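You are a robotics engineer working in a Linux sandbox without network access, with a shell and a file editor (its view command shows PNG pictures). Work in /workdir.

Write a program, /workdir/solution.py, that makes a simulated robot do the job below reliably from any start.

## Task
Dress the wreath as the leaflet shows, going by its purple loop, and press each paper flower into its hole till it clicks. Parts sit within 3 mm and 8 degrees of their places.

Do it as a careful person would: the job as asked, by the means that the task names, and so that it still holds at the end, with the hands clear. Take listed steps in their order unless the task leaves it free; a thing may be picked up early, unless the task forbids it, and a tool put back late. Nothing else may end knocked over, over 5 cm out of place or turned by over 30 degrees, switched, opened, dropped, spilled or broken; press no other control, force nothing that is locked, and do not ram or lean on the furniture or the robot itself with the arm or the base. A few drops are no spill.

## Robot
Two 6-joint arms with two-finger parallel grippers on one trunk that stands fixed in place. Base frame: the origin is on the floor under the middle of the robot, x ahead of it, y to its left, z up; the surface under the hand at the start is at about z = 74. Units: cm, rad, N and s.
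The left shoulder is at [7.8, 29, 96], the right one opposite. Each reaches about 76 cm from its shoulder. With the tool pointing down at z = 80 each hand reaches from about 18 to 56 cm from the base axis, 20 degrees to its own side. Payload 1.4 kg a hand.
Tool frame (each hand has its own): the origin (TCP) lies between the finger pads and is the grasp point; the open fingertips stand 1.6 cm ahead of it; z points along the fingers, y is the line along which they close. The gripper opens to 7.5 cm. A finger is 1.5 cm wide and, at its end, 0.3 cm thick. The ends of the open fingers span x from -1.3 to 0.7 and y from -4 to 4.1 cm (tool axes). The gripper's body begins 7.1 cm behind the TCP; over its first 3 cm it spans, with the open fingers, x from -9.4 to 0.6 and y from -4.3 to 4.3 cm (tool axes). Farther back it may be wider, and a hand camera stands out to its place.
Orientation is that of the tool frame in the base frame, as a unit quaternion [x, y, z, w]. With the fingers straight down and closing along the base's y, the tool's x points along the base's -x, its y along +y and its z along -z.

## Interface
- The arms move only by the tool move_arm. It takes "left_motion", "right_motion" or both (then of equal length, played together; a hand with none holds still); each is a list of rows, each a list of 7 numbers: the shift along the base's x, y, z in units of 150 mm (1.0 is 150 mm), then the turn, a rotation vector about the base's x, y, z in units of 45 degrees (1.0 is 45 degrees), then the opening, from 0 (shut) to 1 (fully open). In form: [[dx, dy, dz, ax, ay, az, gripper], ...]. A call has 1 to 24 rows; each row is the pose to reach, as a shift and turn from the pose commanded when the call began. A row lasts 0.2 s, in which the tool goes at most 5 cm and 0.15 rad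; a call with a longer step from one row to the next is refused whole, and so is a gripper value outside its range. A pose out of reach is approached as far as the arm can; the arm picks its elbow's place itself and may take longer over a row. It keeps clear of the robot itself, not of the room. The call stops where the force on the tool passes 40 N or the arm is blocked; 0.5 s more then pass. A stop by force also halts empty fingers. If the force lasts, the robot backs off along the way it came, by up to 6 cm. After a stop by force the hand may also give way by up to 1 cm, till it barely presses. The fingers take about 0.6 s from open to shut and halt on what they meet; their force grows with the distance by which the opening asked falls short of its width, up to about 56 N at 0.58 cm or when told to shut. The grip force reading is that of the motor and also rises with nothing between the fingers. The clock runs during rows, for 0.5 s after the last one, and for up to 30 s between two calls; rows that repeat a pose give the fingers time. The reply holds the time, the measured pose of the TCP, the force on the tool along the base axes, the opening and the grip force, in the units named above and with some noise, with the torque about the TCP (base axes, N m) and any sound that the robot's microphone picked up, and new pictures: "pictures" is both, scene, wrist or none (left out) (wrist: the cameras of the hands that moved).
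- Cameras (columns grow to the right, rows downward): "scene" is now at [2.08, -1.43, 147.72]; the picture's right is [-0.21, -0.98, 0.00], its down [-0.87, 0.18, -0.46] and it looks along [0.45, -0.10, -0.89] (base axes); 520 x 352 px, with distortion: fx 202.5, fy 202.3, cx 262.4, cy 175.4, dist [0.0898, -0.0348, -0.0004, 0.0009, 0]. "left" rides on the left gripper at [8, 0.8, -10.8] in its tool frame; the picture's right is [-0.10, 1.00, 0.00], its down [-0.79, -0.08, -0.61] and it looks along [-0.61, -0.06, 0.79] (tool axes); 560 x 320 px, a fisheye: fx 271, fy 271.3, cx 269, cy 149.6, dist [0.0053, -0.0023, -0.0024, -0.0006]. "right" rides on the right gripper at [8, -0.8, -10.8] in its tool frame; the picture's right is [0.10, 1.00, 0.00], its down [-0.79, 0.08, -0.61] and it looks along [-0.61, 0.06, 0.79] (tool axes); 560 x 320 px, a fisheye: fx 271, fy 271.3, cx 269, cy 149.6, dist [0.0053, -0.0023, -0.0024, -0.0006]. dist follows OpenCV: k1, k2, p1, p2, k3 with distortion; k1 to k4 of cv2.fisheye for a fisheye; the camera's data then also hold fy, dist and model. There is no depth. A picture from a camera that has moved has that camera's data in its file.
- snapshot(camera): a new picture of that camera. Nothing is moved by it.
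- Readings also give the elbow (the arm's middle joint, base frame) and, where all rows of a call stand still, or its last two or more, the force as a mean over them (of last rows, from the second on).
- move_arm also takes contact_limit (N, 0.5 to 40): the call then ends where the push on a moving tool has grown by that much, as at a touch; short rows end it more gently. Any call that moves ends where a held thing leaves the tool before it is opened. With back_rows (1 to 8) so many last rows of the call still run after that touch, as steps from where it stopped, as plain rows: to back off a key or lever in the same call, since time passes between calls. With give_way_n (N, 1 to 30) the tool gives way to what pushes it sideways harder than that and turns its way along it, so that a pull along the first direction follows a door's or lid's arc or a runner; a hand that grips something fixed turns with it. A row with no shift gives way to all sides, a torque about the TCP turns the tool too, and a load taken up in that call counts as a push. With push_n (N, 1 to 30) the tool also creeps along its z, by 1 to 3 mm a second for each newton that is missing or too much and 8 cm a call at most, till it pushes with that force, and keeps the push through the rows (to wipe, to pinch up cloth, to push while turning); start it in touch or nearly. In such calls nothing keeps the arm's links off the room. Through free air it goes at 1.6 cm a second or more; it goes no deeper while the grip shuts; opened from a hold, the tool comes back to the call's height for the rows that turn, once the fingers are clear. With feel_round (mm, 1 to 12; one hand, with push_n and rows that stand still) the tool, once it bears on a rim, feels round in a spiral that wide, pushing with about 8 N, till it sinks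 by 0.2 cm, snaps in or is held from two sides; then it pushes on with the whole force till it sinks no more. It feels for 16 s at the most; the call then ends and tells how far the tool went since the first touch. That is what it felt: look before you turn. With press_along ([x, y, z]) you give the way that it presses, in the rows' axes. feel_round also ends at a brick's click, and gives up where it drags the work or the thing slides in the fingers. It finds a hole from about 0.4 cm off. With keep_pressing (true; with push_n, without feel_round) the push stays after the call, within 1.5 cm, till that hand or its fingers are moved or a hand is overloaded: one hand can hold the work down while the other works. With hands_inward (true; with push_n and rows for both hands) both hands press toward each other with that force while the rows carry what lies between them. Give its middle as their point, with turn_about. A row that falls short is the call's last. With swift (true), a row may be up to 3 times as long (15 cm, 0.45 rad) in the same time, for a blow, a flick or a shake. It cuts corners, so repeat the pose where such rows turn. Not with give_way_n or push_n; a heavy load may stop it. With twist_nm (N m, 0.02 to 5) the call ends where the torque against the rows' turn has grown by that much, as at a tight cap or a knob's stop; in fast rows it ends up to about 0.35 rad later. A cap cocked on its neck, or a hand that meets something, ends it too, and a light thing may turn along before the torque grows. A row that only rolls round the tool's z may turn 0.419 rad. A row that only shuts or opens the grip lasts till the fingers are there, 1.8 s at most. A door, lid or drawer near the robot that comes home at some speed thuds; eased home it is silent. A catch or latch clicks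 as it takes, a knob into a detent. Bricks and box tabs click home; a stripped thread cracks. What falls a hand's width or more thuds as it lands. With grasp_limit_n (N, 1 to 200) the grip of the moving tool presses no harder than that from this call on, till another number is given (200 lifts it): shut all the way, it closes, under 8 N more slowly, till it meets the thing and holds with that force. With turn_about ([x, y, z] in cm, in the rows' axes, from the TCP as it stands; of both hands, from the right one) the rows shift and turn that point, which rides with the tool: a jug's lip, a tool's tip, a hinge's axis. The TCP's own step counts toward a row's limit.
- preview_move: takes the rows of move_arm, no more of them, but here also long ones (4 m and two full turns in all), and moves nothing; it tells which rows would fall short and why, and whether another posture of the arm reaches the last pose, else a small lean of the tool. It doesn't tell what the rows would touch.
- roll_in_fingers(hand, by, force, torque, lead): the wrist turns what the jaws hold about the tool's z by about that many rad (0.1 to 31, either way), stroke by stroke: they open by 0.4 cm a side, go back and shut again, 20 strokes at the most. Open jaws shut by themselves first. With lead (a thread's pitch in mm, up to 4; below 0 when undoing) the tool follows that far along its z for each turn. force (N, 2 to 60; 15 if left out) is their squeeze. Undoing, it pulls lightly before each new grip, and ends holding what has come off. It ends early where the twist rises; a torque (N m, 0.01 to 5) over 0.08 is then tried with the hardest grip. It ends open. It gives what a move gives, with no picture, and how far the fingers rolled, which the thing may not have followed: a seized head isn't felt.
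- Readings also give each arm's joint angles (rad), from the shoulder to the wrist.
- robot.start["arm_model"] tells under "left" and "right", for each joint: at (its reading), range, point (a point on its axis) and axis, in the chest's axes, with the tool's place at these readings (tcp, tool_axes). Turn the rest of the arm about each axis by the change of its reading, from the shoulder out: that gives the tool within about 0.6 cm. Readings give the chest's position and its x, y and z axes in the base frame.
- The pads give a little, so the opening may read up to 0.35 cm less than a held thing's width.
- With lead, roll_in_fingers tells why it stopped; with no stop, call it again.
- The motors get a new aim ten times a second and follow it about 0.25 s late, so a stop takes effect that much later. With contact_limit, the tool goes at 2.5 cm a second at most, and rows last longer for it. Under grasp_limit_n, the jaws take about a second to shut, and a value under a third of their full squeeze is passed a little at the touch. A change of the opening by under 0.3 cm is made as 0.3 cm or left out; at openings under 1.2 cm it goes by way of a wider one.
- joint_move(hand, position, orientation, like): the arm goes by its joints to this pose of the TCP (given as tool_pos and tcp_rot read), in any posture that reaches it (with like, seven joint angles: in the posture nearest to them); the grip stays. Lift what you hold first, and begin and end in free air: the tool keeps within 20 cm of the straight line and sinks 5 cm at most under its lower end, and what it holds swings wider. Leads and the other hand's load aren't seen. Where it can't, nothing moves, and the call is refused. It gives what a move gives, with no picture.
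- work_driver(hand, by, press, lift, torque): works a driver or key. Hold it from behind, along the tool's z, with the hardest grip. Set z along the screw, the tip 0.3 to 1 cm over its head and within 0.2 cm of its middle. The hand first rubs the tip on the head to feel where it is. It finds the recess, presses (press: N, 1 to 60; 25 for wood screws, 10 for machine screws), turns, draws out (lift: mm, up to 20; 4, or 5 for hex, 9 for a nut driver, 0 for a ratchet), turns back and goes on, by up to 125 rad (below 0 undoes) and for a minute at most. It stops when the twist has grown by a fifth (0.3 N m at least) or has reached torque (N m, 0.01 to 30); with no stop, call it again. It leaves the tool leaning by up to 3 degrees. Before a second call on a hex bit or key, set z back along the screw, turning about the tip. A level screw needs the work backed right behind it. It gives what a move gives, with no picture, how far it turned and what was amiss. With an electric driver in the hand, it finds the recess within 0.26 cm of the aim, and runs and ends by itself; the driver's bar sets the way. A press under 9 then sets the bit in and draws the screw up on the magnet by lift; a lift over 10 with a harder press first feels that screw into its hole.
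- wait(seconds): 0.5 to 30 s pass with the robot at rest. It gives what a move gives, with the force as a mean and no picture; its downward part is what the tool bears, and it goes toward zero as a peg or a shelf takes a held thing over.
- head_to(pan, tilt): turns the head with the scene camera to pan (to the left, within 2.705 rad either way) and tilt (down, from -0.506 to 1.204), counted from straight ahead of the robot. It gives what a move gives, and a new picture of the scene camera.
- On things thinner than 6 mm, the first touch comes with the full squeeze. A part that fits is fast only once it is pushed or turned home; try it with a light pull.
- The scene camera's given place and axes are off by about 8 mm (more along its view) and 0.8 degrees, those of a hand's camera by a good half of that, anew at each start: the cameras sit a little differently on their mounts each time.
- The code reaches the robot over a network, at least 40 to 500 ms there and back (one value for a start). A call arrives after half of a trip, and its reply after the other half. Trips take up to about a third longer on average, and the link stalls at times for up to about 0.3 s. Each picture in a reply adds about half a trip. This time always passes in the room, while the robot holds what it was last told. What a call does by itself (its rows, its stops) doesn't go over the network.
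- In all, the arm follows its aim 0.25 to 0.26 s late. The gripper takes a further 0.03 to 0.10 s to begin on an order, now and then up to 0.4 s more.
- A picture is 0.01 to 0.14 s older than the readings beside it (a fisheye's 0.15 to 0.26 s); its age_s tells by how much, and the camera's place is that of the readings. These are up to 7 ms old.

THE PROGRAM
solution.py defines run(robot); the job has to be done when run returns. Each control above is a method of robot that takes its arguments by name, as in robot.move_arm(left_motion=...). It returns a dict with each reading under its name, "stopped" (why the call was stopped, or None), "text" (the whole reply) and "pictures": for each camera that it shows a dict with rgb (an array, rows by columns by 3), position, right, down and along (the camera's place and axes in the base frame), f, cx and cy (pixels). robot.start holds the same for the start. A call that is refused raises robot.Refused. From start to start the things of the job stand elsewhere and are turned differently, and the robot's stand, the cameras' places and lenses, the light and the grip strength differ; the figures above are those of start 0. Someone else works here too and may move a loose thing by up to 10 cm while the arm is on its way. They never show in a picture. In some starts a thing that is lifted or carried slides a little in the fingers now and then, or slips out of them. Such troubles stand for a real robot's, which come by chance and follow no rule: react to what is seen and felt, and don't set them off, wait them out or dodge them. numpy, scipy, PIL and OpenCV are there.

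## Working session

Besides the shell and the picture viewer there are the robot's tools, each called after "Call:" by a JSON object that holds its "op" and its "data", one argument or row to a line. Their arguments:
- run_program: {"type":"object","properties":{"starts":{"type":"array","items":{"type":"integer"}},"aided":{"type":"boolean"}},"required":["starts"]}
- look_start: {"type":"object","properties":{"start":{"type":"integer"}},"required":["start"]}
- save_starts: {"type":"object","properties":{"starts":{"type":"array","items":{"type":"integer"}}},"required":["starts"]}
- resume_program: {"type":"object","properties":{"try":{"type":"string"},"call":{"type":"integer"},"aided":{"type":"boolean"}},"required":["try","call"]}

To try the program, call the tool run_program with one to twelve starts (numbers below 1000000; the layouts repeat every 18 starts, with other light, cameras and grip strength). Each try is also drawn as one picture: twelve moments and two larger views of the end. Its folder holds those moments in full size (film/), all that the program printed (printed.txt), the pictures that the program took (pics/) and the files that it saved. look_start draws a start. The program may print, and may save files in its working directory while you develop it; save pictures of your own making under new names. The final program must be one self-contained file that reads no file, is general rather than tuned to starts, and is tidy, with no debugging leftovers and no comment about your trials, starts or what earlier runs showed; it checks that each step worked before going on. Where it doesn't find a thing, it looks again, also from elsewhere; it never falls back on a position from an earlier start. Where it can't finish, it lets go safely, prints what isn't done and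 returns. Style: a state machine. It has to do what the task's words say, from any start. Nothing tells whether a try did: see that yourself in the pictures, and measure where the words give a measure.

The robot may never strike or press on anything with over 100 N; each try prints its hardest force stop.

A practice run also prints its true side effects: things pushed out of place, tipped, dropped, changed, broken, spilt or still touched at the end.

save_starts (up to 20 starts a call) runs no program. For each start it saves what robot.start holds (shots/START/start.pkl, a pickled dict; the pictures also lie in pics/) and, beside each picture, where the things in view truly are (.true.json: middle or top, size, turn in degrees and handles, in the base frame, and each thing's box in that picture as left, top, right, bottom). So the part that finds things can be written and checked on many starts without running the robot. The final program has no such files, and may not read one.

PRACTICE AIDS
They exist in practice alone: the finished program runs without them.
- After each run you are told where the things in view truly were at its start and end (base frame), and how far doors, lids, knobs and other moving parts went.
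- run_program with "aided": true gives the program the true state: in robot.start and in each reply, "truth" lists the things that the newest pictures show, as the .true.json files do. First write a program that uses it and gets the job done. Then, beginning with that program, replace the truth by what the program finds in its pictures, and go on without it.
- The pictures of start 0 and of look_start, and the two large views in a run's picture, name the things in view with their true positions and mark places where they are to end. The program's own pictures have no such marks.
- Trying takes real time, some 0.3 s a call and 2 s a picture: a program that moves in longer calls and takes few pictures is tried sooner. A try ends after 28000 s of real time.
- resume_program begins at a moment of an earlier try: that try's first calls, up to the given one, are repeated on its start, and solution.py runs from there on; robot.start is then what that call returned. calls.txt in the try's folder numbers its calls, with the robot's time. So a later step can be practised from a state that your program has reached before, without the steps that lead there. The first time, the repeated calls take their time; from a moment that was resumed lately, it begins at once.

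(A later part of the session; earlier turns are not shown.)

```bash
cd /workdir; cat src/p4_wreath.py src/p5_flowers.py
```

```text
# ---------------------------------------------------------------- wreath and calibration

PITCH = 2 * np.pi / HOLES


def hole_places(ring):
    """The holes, clockwise from the loop, of a ring given as x, y and the loop's bearing."""
    a = ring[2] - PITCH * (np.arange(HOLES) + 0.5)
    return np.c_[ring[0] + RING_RADIUS * np.cos(a), ring[1] + RING_RADIUS * np.sin(a), np.full(HOLES, RING_TOP)]


def number_eyelets(view, loop):
    """Pixels and numbers of the eyelets in a view of most of the ring, wherever that lies."""
    pixels = find_eyelets(view)
    if len(pixels) < 7:
        return None
    P = view.on_level(pixels, RING_TOP)[:, :2]
    trios = P[np.array(list(itertools.combinations(range(len(P)), 3)))]
    chords = trios[:, 1:] - trios[:, :1]
    centres = trios[:, 0] + apply(np.linalg.pinv(chords), (chords ** 2).sum(-1) / 2)
    radii = norm(centres - trios[:, 0])
    misses = np.abs(norm(P - centres[:, None]) - radii[:, None])
    best = np.argmin(np.minimum(misses, 0.7).sum(1) + 99 * (np.abs(radii / RING_RADIUS - 1) > 0.2))
    near = misses[best] < 0.9
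    pixels, steps = pixels[near], (loop - bearing(P[near] - centres[best])) / PITCH - 0.5
    phase = np.angle(np.exp(2j * np.pi * steps).sum()) / (2 * np.pi)
    numbers = np.round(steps - phase).astype(int) % HOLES
    ring = np.r_[centres[best], loop - phase * PITCH]
    while len(numbers) >= 7:
        holes = hole_places(ring)[numbers] - view.position
        fit = least_squares(lambda x: (view.pixels((holes - x[:3]) @ turn(x[3:]) @ view.axes) - pixels).ravel(),
                            np.zeros(6), loss="soft_l1", f_scale=0.5)
        errors = norm(fit.fun.reshape(-1, 2))
        if errors.max() < 0.8:
            return pixels, numbers, ring
        pixels, numbers = np.delete(pixels, errors.argmax(), 0), np.delete(numbers, errors.argmax())
    return None


def find_fingertips(views):
    """Pixels of the two open fingertips: what stays grey while the background changes."""
    arm, view, zoom = views[0].arm, views[0], 4
    place, axes = arm.mount
    stack = np.array([v.rgb for v in views], np.float32)
    warmth = np.median((stack.max(-1) - stack[..., 2]) / (stack.max(-1) + 10), 0)
    tips = []
    for tip in FINGERTIPS:
        guess = view.pixels((tip - place) @ axes)
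        back = unit(view.pixels((tip - [0, 0, 1.5] - place) @ axes) - guess)
        x, y = (guess - 36).astype(int)
        crop = cv2.resize(warmth[y:y + 90, x:x + 72], None, fx=zoom, fy=zoom, interpolation=cv2.INTER_CUBIC)
        _, labels, stats, _ = cv2.connectedComponentsWithStats((crop < np.percentile(crop, [5, 60]).mean()).astype(np.uint8))
        finger = (np.argwhere(labels == 1 + stats[1:, 4].argmax())[:, ::-1] - 1.5) / zoom + [x, y]
        depth = finger @ back
        end = np.sort(depth)[8]
        middle = finger[depth < end + 4].mean(0)
        tips.append(middle + back * (end - middle @ back))
    return np.array(tips)


def fit_arm(arm, sights, tips=None):
    """Fit an arm's errors to sights of the ring: (view, pixels, numbers, ring as first seen).

    The ring may have been moved once between two of them. Gives its last pose and the misfit in pixels."""
    count = len(arm.SPREAD)
    usual = arm.chain.inverse(np.array([32.0, 20.0 * arm.sense, 92.0]), stance(0.0, 0.0))

    def misses(x, moved_at):
        errors, out = x[:count] * arm.SPREAD, []
        for i, (view, pixels, numbers, _) in enumerate(sights):
            position, axes = arm.camera(view.angles, view.heading, errors)
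            ring = x[count:count + 3] + (x[count + 3:] if i < moved_at else 0)
            miss = view.pixels((hole_places(ring)[numbers] - position) @ axes) - pixels
            out.append((miss - 0.8 * miss.mean(0)).ravel() / 0.3)
        if tips is not None:
            place, axes = arm.camera_mount(errors)
            out.append((sights[0][0].pixels((FINGERTIPS - place) @ axes) - tips).ravel() / 1.5)
        out.append((arm.pose(usual, 0.0, errors)[0] - arm.chain.forward(usual)[0]) / 0.6)  # the readings' own claim
        return np.concatenate(out + [x[:count], x[count + 3:] * [0.1, 0.1, 10]])

    def fit(moved_at):
        start = np.r_[arm.errors / arm.SPREAD, sights[-1][3], 0, 0, 0]
        return least_squares(misses, start, args=(moved_at,), max_nfev=15)

    best = fit(0)
    if np.mean(best.fun ** 2) > 1.5:
        best = min([best] + [fit(i) for i in range(1, len(sights))], key=lambda f: f.cost + 30 * f.x[-3:].any())
    arm.errors = best.x[:count] * arm.SPREAD
    return best.x[count:count + 3], np.sqrt(np.mean(best.fun ** 2))


# ---------------------------------------------------------------- flowers

def direction(tilt, azimuth):
    return np.stack([np.sin(tilt) * np.cos(azimuth), np.sin(tilt) * np.sin(azimuth), np.cos(tilt)], -1)


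def lathe(profile, tip, axis, count=16):
    """Points on the circles of a profile, for one pose or an array of them."""
    side = unit(np.cross(axis, [0.8, 0.6, 0.1]))[..., None, :]
    height, angle = grid(np.arange(len(profile)), np.arange(count) * 2 * np.pi / count)
    spokes = np.cos(angle)[:, None] * side + np.sin(angle)[:, None] * np.cross(axis[..., None, :], side)
    return tip[..., None, :] + profile[height, :1] * axis[..., None, :] + profile[height, 1:] * spokes


class Glimpse:
    """The part of a view that shows one flower."""

    SPOTS = np.stack(grid(*[np.linspace(-3.2, 3.2, 33)] * 2), -1)  # cm, across the line of sight
    NORMALS = rot(2, np.arange(32) * np.pi / 16)[:, :2, 0].T

    def __init__(self, view, colour, guess, reaches=(3.2, 2.8, 2.6, 2.6, 2.6)):
        self.kind, self.eye = KINDS[colour], view.position
        self.range = norm(guess - self.eye)
        tint = view.tints[colour] * view.clear
        for reach in reaches:
            self.ray = unit(guess - self.eye)
            self.across = np.linalg.svd(self.ray[None])[2][1:]
            pixels = view.project(guess + self.SPOTS @ self.across)
            bloom = sample(tint, pixels) ** 3 * (norm(self.SPOTS) < reach)
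            guess = guess + bloom @ self.SPOTS @ self.across / (bloom.sum() + 0.1)
        self.clear = sample(view.clear, pixels)
        self.seen = np.array([sample(view.tints[name], pixels) for name in (colour, "calyx")]) * self.clear
        self.good = 30 < bloom.sum() < 500 and self.clear[norm(self.SPOTS) < 2].mean() > 0.8

    def cover(self, points):
        """The silhouette of the points' convex hull."""
        flat = self.range * ((points - self.eye) @ self.across.T) / ((points - self.eye) @ self.ray)[..., None]
        outside = (self.SPOTS @ self.NORMALS - (flat @ self.NORMALS).max(-2, keepdims=True)).max(-1)
        return 0.5 - 0.5 * np.tanh(outside / 0.2)

    def draw(self, waist, axis):
        """Where bloom and calyx would show, for flowers in these poses."""
        tip = waist - self.kind.waist * axis
        bloom, calyx = (self.cover(lathe(profile, tip, axis)) for profile in (self.kind.bloom, CALYX_PROFILE))
        below = 0.5 + 0.5 * np.tanh(axis @ self.ray / 0.1)[..., None]
        return np.stack([bloom * (1 - calyx * below), calyx * (1 - bloom * (1 - below))], -2) * self.clear


def fit_flower(glimpses, guess):
    """The waist and axis that explain the glimpses best, how far the last one is off, and how much of the drawing is seen."""
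    across = np.vstack([g.across for g in glimpses])
    sights = np.concatenate([g.across @ g.eye for g in glimpses])
    waist = np.linalg.solve(across.T @ across + 0.003 * np.eye(3), sights @ across + 0.003 * guess)
    slips = sights - across @ waist  # each view may be a little off
    seen = np.array([g.seen for g in glimpses])

    def draw(waist, axis, slips):
        return np.stack([g.draw(waist + slip @ g.across, axis) for g, slip in zip(glimpses, slips.reshape(-1, 2))], -3)

    def misses(x):
        return np.r_[(draw(x[:3], unit(x[3:6]), x[6:]) - seen).ravel(), (x[:3] - guess) / 3, 10 * (norm(x[3:6]) - 1), x[6:] / 0.15]

    count = np.arange(150)
    axes = direction(np.arccos(1 - count / 74.5), 2.4 * count)
    costs = ((draw(waist, axes, slips) - seen) ** 2).sum((1, 2, 3))
    first = axes[costs.argmin()]
    second = axes[np.argmin(costs + 1e6 * (axes @ first > 0.8))]
    fits = [least_squares(misses, np.r_[waist, axis, slips], max_nfev=12, ftol=1e-3) for axis in (first, second)]
    x = min(fits, key=lambda fit: fit.cost).x
    drawn = draw(x[:3], unit(x[3:6]), x[6:])
    return x[:3], unit(x[3:6]), x[-2:] @ across[-2:], (drawn * seen).sum() / (drawn ** 2).sum()


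def outline(pixels, spacing=1.0):
    """Evenly spaced points round a convex hull, with their outward normals."""
    hull = cv2.convexHull(pixels.astype(np.float32))[:, 0]
    hull = np.vstack([hull, hull[:1]])
    run = np.r_[0, np.cumsum(norm(np.diff(hull, axis=0)))]
    at = np.arange(0, run[-1], spacing)
    points = np.c_[np.interp(at, run, hull[:, 0]), np.interp(at, run, hull[:, 1])]
    along = unit(np.roll(points, -1, 0) - np.roll(points, 1, 0))
    return points, along[:, ::-1] * [1, -1]


def locate_peg(view, tip, axis, reach=8):
    """Pixel of a peg's tip near where it is expected, from the edges of collar and peg, and their strength."""
    r, g, b = cv2.split(cv2.GaussianBlur(view.rgb, (0, 0), 0.6))
    image = np.dstack([np.sqrt(r + g + b) / 5, 10 * (g - r) / (g + r + 20)])
    end, base = view.project(np.array([tip, tip + PEG * axis]))
    up = unit(base - end)

    def edges(profile):
        points, normals = outline(view.project(lathe(profile, tip, axis)))
        lower = normals @ up < 0.3
        return points[lower], normals[lower]

    def steps(points, normals):
        return sample(image, points + normals) - sample(image, points - normals)

    points, normals = edges(COLLAR_PROFILE)
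    shifts = np.stack(grid(*[np.arange(-reach, reach + 0.1, 0.5)] * 2), -1)
    shift = shifts[np.argmax(np.tanh(steps(points + shifts[:, None], normals)[..., 0]).mean(1))]
    points, normals = edges(PEG_PROFILE)
    share = np.clip((base - points) @ up / norm(base - end), 0, 1)[:, None]
    across, swing, along = grid(np.arange(-1.5, 1.6, 0.5), np.arange(-3, 3.1, 0.25), np.arange(-3, 3.1, 0.25))
    side = up[::-1] * [1, -1]
    moved = points + shift + (across[:, None, None] + swing[:, None, None] * share) * side + along[:, None, None] * share * up
    strength = np.tanh(norm(steps(moved, normals))).mean(1)
    best = np.argmax(strength - 0.01 * across ** 2 - 0.002 * (swing ** 2 + along ** 2))
    return end + shift + (across[best] + swing[best]) * side + along[best] * up, strength[best]
```

```bash
cd /workdir; cat src/p6_survey.py src/p7_world.py
```

```text
# ---------------------------------------------------------------- the table, as seen from above

STEP = 0.25
PLAN = np.stack(np.meshgrid(np.arange(10, 100, STEP), np.arange(-90, 90, STEP), indexing="ij"), -1)


def from_above(view, image, z):
    """An image of the view, laid flat at this height."""
    return sample(image, view.project(lifted(PLAN, z)))


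def on_plan(image, xy):
    return sample(image, (xy - PLAN[0, 0])[..., ::-1] / STEP)


def blur(image, cm):
    return cv2.GaussianBlur(image, (0, 0), cm / STEP)


def disc(cm):
    return cv2.getStructuringElement(cv2.MORPH_ELLIPSE, (int(cm / STEP) | 1,) * 2)


def opened(mask, cm):
    """What is left of a mask without its parts narrower than this."""
    return cv2.morphologyEx(mask.astype(np.uint8), cv2.MORPH_OPEN, disc(cm))


def patches(mask):
    """The connected parts of a mask, largest first."""
    _, labels, stats, _ = cv2.connectedComponentsWithStats(mask.astype(np.uint8))
    return (labels == 1 + i for i in np.argsort(-stats[1:, 4]))


def peaks(image, level, reach):
    """Indices of an image's local maxima over a level, highest first."""
    found = np.argwhere((image > level) & (image >= cv2.dilate(image, disc(2 * reach))))
    return found[np.argsort(-image[tuple(found.T)])]


def find_ring(view, last=None):
    """The wreath's x, y and the bearing of its loop."""
    wood = view.tints["wood"] + view.tints["shade"]
    cover = blur(from_above(view, 1 - wood + view.tints["green"], RING_TOP), 0.5)
    band, bare = circle([8.5, 10.8, 13], 24), circle([3, 6, 17.5], 24)
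    centre, cost = search(lambda x: (on_plan(cover, x[:, None] + bare) - on_plan(cover, x[:, None] + band)).mean(1),
                          [20, -50], [75, 50])
    radius = norm(PLAN - centre)
    purple = blur(from_above(view, view.tints["purple"], RING_TOP - 0.7), 1.0) * (np.abs(radius - 16.5) < 3)
    if cost > -0.5 or (purple.max() < 0.1 and last is None):
        return None
    if purple.max() < 0.1:
        return np.r_[centre, last[2]]
    near = norm(PLAN - PLAN[tuple(peaks(purple, 0, 1)[0])]) < 4
    return np.r_[centre, bearing(purple[near] @ (PLAN[near] - centre))]


def read_leaflet(view, ring):
    """The colours that the leaflet shows, clockwise from its loop, or None."""
    up, y = np.meshgrid(np.arange(42, -6, -STEP), np.arange(60, -60, -STEP), indexing="ij")
    pixels = view.project(np.dstack([ring[0] + 25 + 0.35 * up, ring[1] + y, TABLE_Z + 0.94 * up]))
    r, g, b = cv2.split(blur(sample(view.rgb, pixels), 0.25) + 1)
    shares = {colour: blur(sample(view.tints[colour], pixels), 0.5) for colour in KINDS}
    leaves = cv2.morphologyEx(((g > r) & (g > 1.2 * b)).astype(np.uint8), cv2.MORPH_CLOSE, disc(4))
    for patch in itertools.islice(patches(leaves), 3):
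        inside = cv2.fillConvexPoly(np.zeros(up.shape, np.float32), cv2.convexHull(np.argwhere(patch.T)), 1)
        discs = [spot[::-1] for colour in KINDS if colour != "white"
                 for spot in peaks(blur(shares[colour] * inside, 0.5), 0.3, 1.2)]
        if len(discs) < 8:
            continue
        centre, size, angle = cv2.fitEllipse(np.array(discs, np.float32))
        frame = rot(2, np.radians(angle))[:2, :2]
        shape = frame @ np.diag(size) @ frame.T / 2
        around = circle([1.3, 1.45, 1.6], 120)
        purple = sample(blur(np.minimum(r, b) / g, 0.8), centre + around @ shape).reshape(3, -1).sum(0)
        loop = bearing(around[purple.argmax()])
        steps = (bearing((discs - np.array(centre)) @ np.linalg.inv(shape)) - loop) / PITCH - 0.5
        phase = np.exp(2j * np.pi * steps).mean()
        angles = loop + PITCH * (np.arange(HOLES) + 0.5 + np.angle(phase) / (2 * np.pi))
        spots = centre + np.c_[np.cos(angles), np.sin(angles)] @ shape
        read = np.array([sample(share, spots) for share in shares.values()])
        if phase.real > 0.4 and read.max(0).min() > 0.4:
            return [list(KINDS)[i] for i in read.argmax(0)]
    return None


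def find_furnishings(view, ring):
    """Masks of the table's top and of the tall things at its back, and boxes round these.

    A box is x, y, yaw, half length, half width and top."""
    wood = from_above(view, (view.tints["wood"] + view.tints["shade"]) * (view.rgb.sum(-1) > 130), TABLE_Z) > 0.8
    wreath = norm(PLAN - ring[:2]) < 18
    top = next(patch for patch in patches(opened(wood | wreath, 3)) if patch[wreath].any())
    table = cv2.fillConvexPoly(np.zeros(top.shape, np.uint8), cv2.convexHull(np.argwhere(top.T)), 1)
    things = cv2.morphologyEx((~wood & ~wreath).astype(np.uint8), cv2.MORPH_CLOSE, disc(1.5)) * table
    tall, boxes = np.zeros_like(table), []
    for width, height in ((15, 34), (5.3, 10)):
        for patch in patches(opened(things > tall, width)):
            if PLAN[patch][:, 0].max() > ring[0] + 35:
                centre, size, angle = cv2.minAreaRect(PLAN[patch].astype(np.float32))
                boxes.append([*centre, np.radians(angle), size[0] / 2, size[1] / 2, TABLE_Z + height])
                tall |= cv2.dilate(patch.astype(np.uint8), disc(width / 2)) & things
    return table, tall, np.array(boxes).reshape(-1, 6)


BOARD_HOLES = BOARD_PITCH * np.stack(grid([-1.5, -0.5, 0.5, 1.5], [-0.5, 0.5]), -1)


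def board_marks(view):
    """Two maps at the boards' height: the redder wood that they are made of, and dark dots."""
    r, g, b = cv2.split(blur(from_above(view, view.rgb, BOARD_TOP), 0.2) + 5)
    wood = from_above(view, (view.tints["wood"] + view.tints["shade"]) * view.clear, BOARD_TOP) > 0.9
    wood = cv2.erode(wood.astype(np.float32), disc(1))
    red = np.log(r / g) - 0.45 * np.log(g / b)
    red = np.clip((red - blur(red * wood, 8) / (blur(wood, 8) + 1e-3)) / 0.05, -1, 1) * wood
    light = np.log(r + g + b)
    around = np.min([np.roll(light, shift, (0, 1)) for shift in circle([0.8 / STEP], 8).round().astype(int)], 0)
    return blur(red, 0.3), blur(np.clip((around - light) / 0.15, 0, 1) * (blur(wood, 1) > 0.5), 0.25)


def sharpen_board(dots, board):
    """A board's pose, drawn to the holes that show."""
    def cost(x):
        return 0.01 * norm((x - board) * [1, 1, 30]) ** 2 - on_plan(dots, placed(x, BOARD_HOLES)).sum(1)

    return search(cost, board - [2, 2, 0.1], board + [2, 2, 0.1], 3000)[0]


def find_boards(view, table):
    red, dots = board_marks(view)
    near_dots, boards = blur(cv2.dilate(dots, disc(1.5)), 0.5), []
    inner = np.stack(grid(np.linspace(-12.5, 12.5, 9), [-5, 0, 5]), -1)
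    outer = np.vstack([np.stack(grid(np.linspace(-12, 12, 9), [-7, 7]), -1), np.stack(grid([-15.5, 15], [-4, 0, 4]), -1)])

    def cost(x):
        taken = sum(9 * (norm(x[:, :2] - board[:2]) < 24) for board in boards)
        return taken + sum(weight * on_plan(image, placed(x, points)).mean(1) for weight, image, points in
                           ((1, red, outer), (-1, red * table, inner), (-3, near_dots * table, BOARD_HOLES)))

    for _ in range(2):
        board, value = search(cost, [20, -60, -1.6], [70, 60, 1.6], 30000)
        if value < -0.6:
            boards.append(sharpen_board(dots, board))
    return boards


def find_blooms(view, allowed):
    """Strength, colour and place of every spot that looks like a bloom."""
    z, found = TABLE_Z + 2.8, []
    for colour in KINDS:
        tint = from_above(view, view.tints[colour] * view.clear, z)
        spot = blur(tint, 1.0) - (2.0 if colour == "white" else 0.6) * blur(tint, 3.0)
        found += [(spot[i, j], colour, lifted(PLAN[i, j], z)) for i, j in peaks(spot, 0.15, 2.2) if allowed[i, j]]
    return sorted(found, key=lambda bloom: -bloom[0])


# ---------------------------------------------------------------- what is known of the table

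@dataclass(eq=False)
class Flower:
    """A flower on the table, or in the tool's frame while it is held."""

    colour: str
    waist: np.ndarray  # the middle of its widest ring
    axis: np.ndarray = None  # from peg to bloom; None till a hand's camera has seen it
    tries: int = 0

    @property
    def kind(self):
        return KINDS[self.colour]

    @property
    def tip(self):
        return self.waist - self.kind.waist * self.axis

    def distance(self, points):
        kind, d = self.kind, points - self.waist
        if self.axis is None:
            return norm(d) - kind.width / 2 - 0.4
        along = d @ self.axis
        out = norm(d - along[..., None] * self.axis)
        return np.minimum(beyond(out - kind.width / 2 + 0.8, np.abs(along - 0.25) - 0.2) - 0.8,
                          beyond(out - 0.6, np.abs(along + kind.waist / 2) - kind.waist / 2))


def beyond(*past):
    """Distance from a block, given how far a point lies past each of its bounds."""
    past = np.stack(past, -1)
    return norm(np.maximum(past, 0)) + np.minimum(past.max(-1), 0)


def box_distance(box, points):
    q = np.abs((points[..., :2] - box[:2]) @ rot(2, box[2])[:2, :2]) - box[3:5]
    return beyond(q[..., 0], q[..., 1], points[..., 2] - box[5])


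def body_distance(points):
    """Distance from the plate that carries the arms, and from their shoulders."""
    x, y, z = points[..., 0], np.abs(points[..., 1]), points[..., 2]
    return np.minimum(beyond(x - 16.3, y - 42, z - 87.3), beyond(np.hypot(x - 6, y - 30) - 6, z - 102))


def resting_height(kind, tilt):
    """Height of a flower's waist over a level on which it rests at this tilt."""
    out, along = kind.width / 2 * np.abs(np.sin(tilt)), np.cos(tilt)
    return np.max([kind.waist * along, out, 0.85 * out - (kind.height - kind.waist) * along], 0)


class World:
    """Where the wreath, the flowers and the other things are."""

    def __init__(self):
        self.ring = self.pattern = self.table = self.allowed = None
        self.boxes, self.boards, self.flowers, self.decoys = [], [], [], []
        self.seated = set()

    @property
    def holes(self):
        return hole_places(self.ring)

    def free_holes(self, colour):
        return [k for k in range(HOLES) if self.pattern[k] == colour and k not in self.seated]

    def in_hole(self, k):
        return Flower(self.pattern[k], self.holes[k] + (KINDS[self.pattern[k]].waist - PEG) * UP, UP)

    def missing(self):
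        return HOLES - len(self.seated) - len(self.flowers)

    def ground(self, xy):
        """Height of the table or of the board under these points."""
        level = np.full(xy.shape[:-1], TABLE_Z)
        for board in self.boards:
            level[box_distance(np.r_[board, BOARD_HALF, 1], lifted(xy, 0)) < 0] = BOARD_TOP
        return level

    def distance(self, points):
        """Distance from the nearest thing on the table, exact up to a few cm."""
        gap = points[..., 2] - TABLE_Z
        for box in self.boxes:
            gap = np.minimum(gap, box_distance(box, points) - 1)
        low = points[..., 2] < TABLE_Z + 10
        points, least = points[low], gap[low]
        ring = beyond(np.abs(norm(points[:, :2] - self.ring[:2]) - 11.5) - 4, points[:, 2] - RING_TOP - 0.1)
        loop = np.r_[placed(self.ring, np.array([[16.5, 0]]))[0], self.ring[2], 2, 2, RING_TOP - 0.4]
        for box in [loop] + [np.r_[board, BOARD_HALF, BOARD_TOP] for board in self.boards]:
            least = np.minimum(least, box_distance(box, points))
        for flower in self.flowers + [self.in_hole(k) for k in self.seated]:
            near = (np.abs(points[:, 0] - flower.waist[0]) < 8) & (np.abs(points[:, 1] - flower.waist[1]) < 8)
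            least[near] = np.minimum(least[near], flower.distance(points[near]))
        gap[low] = np.minimum(least, ring)
        return gap

    def settle(self, flower, ray):
        """Draw a flower, as fitted along this line of sight, to the nearest pose in which it can rest."""
        kind, tilt = flower.kind, np.arccos(flower.axis[2])
        rest = min((0, kind.lying, kind.sideways, np.pi), key=lambda rest: abs(rest - tilt))
        level = RING_TOP if norm((self.holes - flower.waist)[:, :2]).min() < 1 else self.ground(flower.waist[None, :2])[0]
        height = level + resting_height(kind, rest) - PEG * (rest == 0 and level > TABLE_Z) - flower.waist[2]
        if abs(rest - tilt) < 0.3:
            flower.axis = direction(rest, bearing(flower.axis))
            flower.waist = flower.waist + ray * 0.6 * height / ray[2] * (abs(height) < 0.9)

    def note_furnishings(self, view):
        table, tall, self.boxes = find_furnishings(view, self.ring)
        self.table = STEP * cv2.distanceTransform(table, cv2.DIST_L2, 3)
        front = np.roll(table, -int(8 / STEP), 0) * (PLAN[..., 0] < self.ring[0])  # the robot may hide the front edge
        self.allowed = cv2.erode(table | front, disc(3)) > cv2.dilate(tall, disc(2))

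    def note_blooms(self, view):
        """Bring the loose flowers up to date. Those that the scene camera misses give way to new ones."""
        seated = [self.in_hole(k) for k in self.seated]
        ranks = {flower: 9 if view.arm else 0.2 for flower in self.flowers}
        unseen = list(self.flowers)
        for strength, colour, place in find_blooms(view, self.allowed):
            def offset(flower):
                return norm(view.on_level(view.project(flower.waist), place[2]) - place) + 9 * (flower.colour != colour)

            if (any(offset(flower) < 2 for flower in seated) or sum(norm((decoy - place)[:2]) < 2 for decoy in self.decoys) > 1
                    or (view.arm and norm(place - view.position) > 40)):
                continue
            flower = min(unseen, key=offset, default=None)
            if flower and offset(flower) < 3:
                unseen.remove(flower)
                if offset(flower) > 1.5:
                    flower.axis = None
            else:
                flower = Flower(colour, place)
            if flower.axis is None:
                flower.waist = place
            ranks[flower] = max(ranks.get(flower, 0), strength)
        ranked = sorted(ranks, key=ranks.get, reverse=True)
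        self.flowers = [flower for colour in KINDS
                        for flower in [f for f in ranked if f.colour == colour][:len(self.free_holes(colour))]]

    def note_boards(self, view):
        dots = board_marks(view)[1]
        self.boards = [sharpen_board(dots, board) for board in self.boards]

    def note_eyelets(self, view, k):
        """Fit the ring to the eyelets in a close view. Gives the place of one hole, or None if the ring is elsewhere."""
        seen = view.on_level(find_eyelets(view), RING_TOP)
        seen = seen[norm(seen - view.position) < 32]
        free = np.array([j for j in range(HOLES) if j not in self.seated])
        numbers = free[norm(seen[:, None] - self.holes[free]).argmin(1)]
        near = norm(seen - self.holes[numbers]) < 2
        if near.sum() <= (~near).sum():
            return None
        seen, numbers, before = seen[near], numbers[near], self.ring
        self.ring = least_squares(lambda x: np.r_[(hole_places(x)[numbers] - seen).ravel() / 0.2, (x - before) * [1, 1, 15]],
                                  before, loss="soft_l1").x
        offsets = seen - self.holes[numbers]
        weights = (norm(offsets) < 0.6) / (1 + norm(seen - self.holes[k]) ** 2) + 1e-6
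        return self.holes[k] + weights @ offsets / weights.sum()


def see_hold(view, hold):
    """The held flower as the hand's camera shows it, and how clearly its peg shows."""
    p, R = view.arm.pose()
    glimpse = Glimpse(view, hold.colour, p + R @ hold.waist, reaches=[0])

    def moved(x):
        return Flower(hold.colour, hold.waist * [1, 0, 1] + x[:3], turn(x[3:]) @ hold.axis, hold.tries)

    def misses(x):
        flower = moved(x)
        return np.r_[(glimpse.draw(p + R @ flower.waist, R @ flower.axis) - glimpse.seen).ravel(), x * [7, 50, 7, 10, 36, 10]]

    return see_peg(view, moved(least_squares(misses, np.zeros(6), max_nfev=15, ftol=1e-3).x))


def see_peg(view, hold):
    """The held flower with its tip moved onto the line of sight to it, and how clearly the peg shows."""
    p, R = view.arm.pose()
    tip = p + R @ hold.tip
    pixel, strength = locate_peg(view, tip, R @ hold.axis)
    if strength < 0.3:
        return hold, strength
    shift = (view.position + view.rays(pixel) * norm(tip - view.position) - tip) @ R
    axis = unit(hold.axis - shift * [0, 1, 0] / hold.kind.waist)
    return Flower(hold.colour, hold.tip + shift + hold.kind.waist * axis, axis, hold.tries), strength


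def peg_shows(view, hold):
    """Whether the end of the held flower's peg is still in sight."""
    p, R = view.arm.pose()
    pixels = view.project(p + (hold.tip + np.linspace(0.1, 0.4, 4)[:, None] * hold.axis) @ R.T)
    return sample(view.tints["wood"] + view.tints["shade"], pixels).mean() > 0.5


class Probing:
    """Where a hole may lie from where it is seen: ahead along the line of sight, and aside."""

    SPOTS = np.stack(grid(np.arange(-1, 1.01, 0.04), np.arange(-0.4, 0.41, 0.04)), -1)
    CAUGHT = 0.9 / (1 + np.exp(np.minimum((norm(SPOTS[:, None] - SPOTS) - 0.17) / 0.04, 30)))

    def __init__(self):
        self.odds = np.exp(-0.5 * norm(self.SPOTS / [0.35, 0.12]) ** 2)

    def aim(self):
        return self.SPOTS[np.argmax(self.CAUGHT @ self.odds)]

    def missed(self, spot, height, slope):
        """The peg met the ring at this spot. A peg that seems to stop above it is farther from the camera than thought."""
        self.odds *= 1 - self.CAUGHT[norm(self.SPOTS - spot).argmin()]
        self.odds *= 0.1 + np.exp(-0.5 * ((height + 0.15 + slope * self.SPOTS[:, 0]) / 0.15) ** 2)
```

```bash
cd /workdir; cat src/p8_plan.py
```

```text
# ---------------------------------------------------------------- planning

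# The hand as balls. A finger's rows are x, z and radius; the palm's are x, y, z and radius.
FINGER = np.array([[0.5, 1.4, 0.2], [-0.3, 1.4, 0.2], [0.45, 0, 0.35], [-1.3, 0, 0.35], [0.3, -1.5, 0.55], [-1.2, -1.5, 0.55],
                   [-2.7, -1.5, 0.55], [0.1, -3.2, 0.75], [-2.1, -3.2, 0.75], [-4.1, -3.2, 0.75], [0, -5.5, 0.9],
                   [-3, -5.5, 0.9], [-6.2, -5.5, 0.9]])
PALM = np.array([[x, y, -8.5, 1.8] for x in (-0.8, -4.4, -7.8) for y in (-3, 3)] + [[-4.4, 0, -16.6, 4], [3.5, 0, -12, 1.3]])

# Costs have no unit: a comfortable pose costs about 1.
HOPELESS = 16
DETOUR = 6  # laying a flower down to take it anew
SLANTS = np.radians(np.arange(20, 57, 6))  # angles between the fingers and a flower's axis at which its peg shows
HOVER = 5.5

Grasp = namedtuple("Grasp", "p R opening cost numbers")


def balls(arm, a, p, R, opening):
    """Centres and radii of balls that fill the hand and the wrist."""
    parts = np.vstack([np.c_[FINGER[:, 0], side * FINGER[:, 2], FINGER[:, 1:]] for side in (1, -1)]
                      + [PALM, [8.7, 0.8 * arm.sense, -11.7, 2.3]])
    sides = np.r_[np.repeat([1, -1], len(FINGER)), np.zeros(len(PALM) + 1)]
    local = parts[:, :3] + np.asarray(opening)[..., None, None] / 2 * np.outer(sides, [0, 1, 0])
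    pitch_joint, wrist = np.moveaxis(arm.chain.joints(a)[..., 1:, :], -2, 0)
    motor = wrist - 5.5 * (rot(2, a[..., 0]) @ rot(1, a[..., 1:4].sum(-1)))[..., 0]
    centres = np.concatenate([p[..., None, :] + local @ np.swapaxes(R, -1, -2), np.stack([motor, pitch_joint], -2)], -2)
    return centres, np.r_[parts[:, 3], 3.2, 4]


def pinch(gap, scale=0.35):
    """The cost of passing this close."""
    return np.exp(-np.maximum(gap, 0) / scale) + 2 * np.maximum(-gap, 0) / scale


def joint_cost(arm, a):
    room = np.minimum(a - arm.chain.limits[:, 0], arm.chain.limits[:, 1] - a) / [0.15, 0.15, 0.4, 0.15, 0.15, 0.15]
    return 3 * (np.clip(1 - room, 0, 1) ** 2).sum(-1) + HOPELESS * (room.min(-1) < 0.05) + np.maximum(-room, 0).sum(-1)


def body_cost(arm, a, opening, margin=0.0):
    """The robot keeps clear of itself by its own readings, so these count here."""
    centres, radii = balls(arm, a, *arm.chain.forward(a), opening)
    return 4 * pinch((body_distance(centres) - radii).min(-1) - margin, 0.5)


def pose_cost(world, arm, p, R, opening, margin=0.0):
    """How hard these poses are to reach, and how close to other things they bring the hand."""
    a = arm.solve(p, R)
    cost = joint_cost(arm, a) + 2 * norm(arm.pose(a)[0] - p)
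    for failed in arm.failures:
        cost += 4 * np.exp(-norm(a - failed) ** 2 / 0.1)
    near = cost < 2 * HOPELESS
    a, opening = a[near], np.broadcast_to(opening, cost.shape)[near]
    centres, radii = balls(arm, a, p[near], R[near], opening)
    cost[near] += 0.7 * pinch(world.distance(centres) - radii - margin).sum(-1) + body_cost(arm, a, opening, margin)
    return np.where(near, cost, cost + HOPELESS)


def sight_cost(world, target, eye, reaches, width):
    """What stands between a camera and what it is to see."""
    points = target[..., None, :] + np.array(reaches)[:, None] * unit(eye - target)[..., None, :]
    return pinch(np.minimum(world.distance(points), body_distance(points)) - width).max(-1)


def plan_route(world, arm, goal, hold):
    """Angles on the way to a goal: straight through joint space, bowed where that would come too close."""
    def path(bow, t):
        return arm.angles + t[:, None] * (goal - arm.angles) + (4 * t * (1 - t))[:, None] * bow[..., None, :]

    def cost(bow):
        a = path(bow, np.linspace(0.04, 0.96, 14))
        p, R = arm.pose(a)
        centres, radii = balls(arm, a, p, R, arm.opening)
        gaps = (np.min([centres[..., 2] - TABLE_Z - 6] + [box_distance(box, centres) - 2 for box in world.boxes], 0) - radii).min(-1)
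        total = joint_cost(arm, a) + body_cost(arm, a, arm.opening, 1.0)
        if hold:
            tip = p + R @ hold.tip
            gaps = np.minimum(gaps, tip[..., 2] - TABLE_Z - 6)
            total += 0.3 * pinch(on_plan(world.table, tip[..., :2]) - 3, 2) + 0.1 * np.maximum(tip[..., 2] - TABLE_Z - 10, 0)
        return (total + 4 * pinch(gaps, 0.6)).mean(-1) + 2 * norm(bow)

    bow = np.zeros((1, 6))
    if cost(bow)[0] > 0.3:
        bow = np.vstack([bow, search(cost, [-0.3, -0.6, -0.6, -0.6, -0.5, -0.5], [0.3, 0.3, 0.6, 0.6, 0.5, 0.5], 300)[0]])
    bow = bow[cost(bow).argmin()]
    return path(bow, np.array([0.15, 0.35, 0.6, 0.85]) if bow.any() else np.zeros(0))


VIEW_BOUNDS = np.array([[-0.7, -0.9, -2, -0.35, -0.35, 14], [1.3, 0.9, 2, 0.35, -0.05, 40]])


def viewing(arm, target, x):
    """Tool poses and lines of sight for rows of pitch, swing, roll, the target's place in the picture and its range."""
    R = rot(2, bearing(target - arm.chain.base)) @ rot(1, np.pi - x[..., 0]) @ rot(0, x[..., 1]) @ rot(2, x[..., 2])
    place, axes = arm.camera_mount()
    ray = apply(R @ axes, unit(lifted(x[..., 3:5], 1)))
    return target - x[..., 5:] * ray - R @ place, R, ray


def view_cost(world, arm, p, R):
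    return pose_cost(world, arm, p, R, arm.FULL_OPENING, 1.5) + pinch((p + 1.6 * R[..., 2])[..., 2] - TABLE_Z - 8)


def plan_view(world, arm, target, distance, other_ray=None):
    """Angles for a look at a place: from above, or across an earlier line of sight."""
    def cost(x):
        p, R, ray = viewing(arm, target, x)
        aim = 3 * (1 + ray[:, 2]) if other_ray is None else 6 * (ray @ other_ray - 0.65) ** 2 + 6 * (ray[:, 2] + 0.75) ** 2
        return (view_cost(world, arm, p, R) + aim + ((x[:, 5] - distance) / 10) ** 2
                + sight_cost(world, target, target - ray, [5, 7, 10], 1.5) + 0.15 * norm(arm.solve(p, R) - arm.angles))

    return arm.solve(*viewing(arm, target, search(cost, *VIEW_BOUNDS)[0])[:2])


def plan_calibration(world, arm, count=7):
    """Angles for looks at the whole ring, as unlike each other as can be."""
    low, high = VIEW_BOUNDS * [0.8, 0.7, 0.8, 0.4, 1, 0] + [[0, 0, 0, 0, 0.08, 23], [0, 0, 0, 0, -0.15, 36]]
    p, R, ray = viewing(arm, lifted(world.ring[:2], RING_TOP), RANDOM.uniform(low, high, (4000, 6)))
    a = arm.solve(p, R)[(view_cost(world, arm, p, R) < 0.4) & (ray[:, 2] < -0.6) & (p[:, 2] > TABLE_Z + 11)]
    chosen = [a[norm(a - a.mean(0)).argmin()]]
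    while len(chosen) < count:
        chosen.append(a[norm((a[:, None] - np.array(chosen)) * [2, 2, 2, 1, 1, 0.7]).min(1).argmax()])
    return sorted(chosen, key=lambda angles: angles[5])


def holding(hold, heading, tilt=0.0):
    """Tool axes that tilt the held flower toward a heading, about the closing line."""
    side = unit([0, 1, 0] - hold.axis[1] * hold.axis)
    return rot(2, heading) @ rot(1, tilt) @ np.array([np.cross(side, hold.axis), side, hold.axis])


def plan_insertion(world, arm, hold):
    """The cost, the hole and the heading of the best way to set this flower into the wreath."""
    free = world.free_holes(hold.colour)
    numbers, heading = grid(free, np.radians(np.arange(0, 360, 4)))
    hole, R = world.holes[numbers], holding(hold, heading)
    p, opening = hole - PEG * UP - R @ hold.tip, hold.kind.width + 0.8
    above = arm.solve(p + (HOVER + PEG) * UP, R)
    sight = arm.camera_mount()[0] - hold.tip
    cost = (pose_cost(world, arm, p, R, opening) + 0.5 * joint_cost(arm, above) + 0.2 * (above[:, 4] ** 2 + above[:, 5] ** 2)
            + 0.7 * sight_cost(world, hole, hole + R @ sight, [3, 4, 5, 6.5], 0.3)
            + 0.5 * ((np.arccos(unit(sight) @ hold.axis) - 0.98) / 0.1) ** 2 + (hold.axis[1] / 0.3) ** 2)
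    other = next(other for other in arm.link.arms.values() if other is not arm)
    best = np.argmin(cost - 0.15 * np.maximum(norm(hole - other.chain.base) - 45, 0))  # leave it the holes that suit it
    return cost[best], numbers[best], heading[best]


def insertion_costs(world, arm, colour):
    """What setting a flower of this colour would cost, for each of the SLANTS."""
    holds = (Flower(colour, np.array([0, 0, 0.6]), direction(np.pi - slant, np.pi)) for slant in SLANTS)
    return np.array([plan_insertion(world, arm, hold)[0] for hold in holds])


def slant_of(axis):
    """The angle from the fingers to a held flower's peg, positive toward the camera."""
    return np.arctan2(-axis[..., 0], -axis[..., 2])


def detour_cost(outlook, kind, slant):
    """The cost of going on by way of the table: from most grips a flower can be laid on its peg, else on its side."""
    def laying(tilt):
        return np.minimum(np.abs(slant - tilt - 0.1), np.abs(slant + tilt - 0.1)) ** 2 / 0.3

    best = min(costs.min() for costs in outlook.values())
    return best + DETOUR + np.minimum(laying(kind.lying + 0.2), DETOUR / 2 + laying(kind.sideways))


def withdrawn(p, R):
    """Where the hand waits before it goes down to a pose."""
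    return p + 6.3 * unit(UP - R[..., 2])


def plan_grasp(world, arm, flower, outlook, near=None):
    """The best grasp, with what follows it. Its numbers are heading, lean, side tilt, opening, offset and depth."""
    def pose(x):
        R = rot(2, x[..., 0]) @ rot(0, x[..., 2]) @ rot(1, np.pi - x[..., 1])
        return flower.waist - apply(R[..., 1:], x[..., 4:]), R

    def cost(x):
        p, R = pose(x)
        axis = flower.axis @ R
        slant, above = slant_of(axis), arm.solve(withdrawn(p, R), R)
        rest = np.minimum(np.interp(slant, SLANTS, outlook[arm], 99, 99) + 99 * (np.abs(axis[:, 1]) > 0.4),
                          detour_cost(outlook, flower.kind, slant))
        return (pose_cost(world, arm, p, R, x[:, 3]) + 0.5 * (joint_cost(arm, above) + body_cost(arm, above, x[:, 3])) + rest
                + 6 * np.tanh(2 * axis[:, 1] ** 2) + 2 * x[:, 4] ** 2 + 3 * (x[:, 5] - 0.6) ** 2 + 2 * x[:, 2] ** 2)

    radial = bearing(flower.waist - arm.chain.base)
    low = np.array([radial - 2.5, -0.75, -0.4, flower.kind.width + 0.5, -0.6, 0.3])
    high = np.array([radial + 2.5, 1.05, 0.4, arm.FULL_OPENING, 0.6, 1.3])
    if near:
        reach = np.array([0.25, 0.15, 0.15, 2, 1, 1])
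        low, high = np.maximum(low, near.numbers - reach), np.minimum(high, near.numbers + reach)
    x, value = search(cost, low, high, 600 if near else 5000)
    return Grasp(*pose(x), x[3], value, x)


def plan_lay_down(world, arm, hold, outlook):
    """The cost and the pose of laying the held flower where it can be taken in a better grip."""
    kind = hold.kind

    def pose(x):
        R = holding(hold, x[..., 2], x[..., 3])
        level = world.ground(x[..., :2])
        waist = lifted(x[..., :2], level + resting_height(kind, x[..., 3]))
        p = waist - R @ hold.waist
        lowest = p[..., 2] + 1.6 * R[..., 2, 2] - 0.7 * np.abs(R[..., 2, 0]) - 3 * np.abs(R[..., 2, 1])
        return p + np.maximum(level + 0.3 - lowest, 0.1)[..., None] * UP, R, level

    def cost(x):
        p, R, level = pose(x)
        on_peg = np.abs(x[:, 3]) < 1.45
        tilt = np.where(on_peg, kind.lying, kind.sideways)
        waist = lifted(x[:, :2], level + resting_height(kind, tilt))
        around = lifted(x[:, None, :2] + circle([0.1, 3.6], 8), level[:, None] + 1.5)
        uneven = np.abs(world.distance(around) - 1.5).sum(1) + pinch(on_plan(world.table, x[:, :2]) - 5, 1.5) * 3
        slant = np.where(on_peg, x[:, 4], kind.sideways - 0.3)
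        again = stance(x[:, 2] + np.pi * (x[:, 3] < 0), slant - tilt)
        rest = np.min([pose_cost(world, taker, waist - 0.8 * again[..., 2], again, kind.width + 2)
                       + np.where(on_peg, np.interp(slant, SLANTS, costs), DETOUR + costs.min())
                       for taker, costs in outlook.items()], 0)
        return (pose_cost(world, arm, p, R, kind.width + 1.2) + 0.5 * joint_cost(arm, arm.solve(p + 6 * UP, R)) + rest + uneven
                + ((np.abs(x[:, 3]) - tilt) / 0.2) ** 2 + 0.015 * norm(p - arm.pose()[0]))

    x0, y0 = arm.chain.base[:2]
    slant, found = slant_of(hold.axis), []
    for sign in (1, -1):
        tilts = np.clip(np.sort(sign * (slant - np.array([-0.7, 0.9]))), 0.6, 2.2)
        if np.ptp(tilts) > 0.05:
            tilts = np.sort(sign * tilts)
            found.append(search(cost, [20, y0 - 55, -np.pi, tilts[0], SLANTS[0]], [x0 + 58, y0 + 55, np.pi, tilts[1], SLANTS[-1]], 12000))
    x, value = min(found, key=lambda result: result[1])
    return value, *pose(x)[:2]
```

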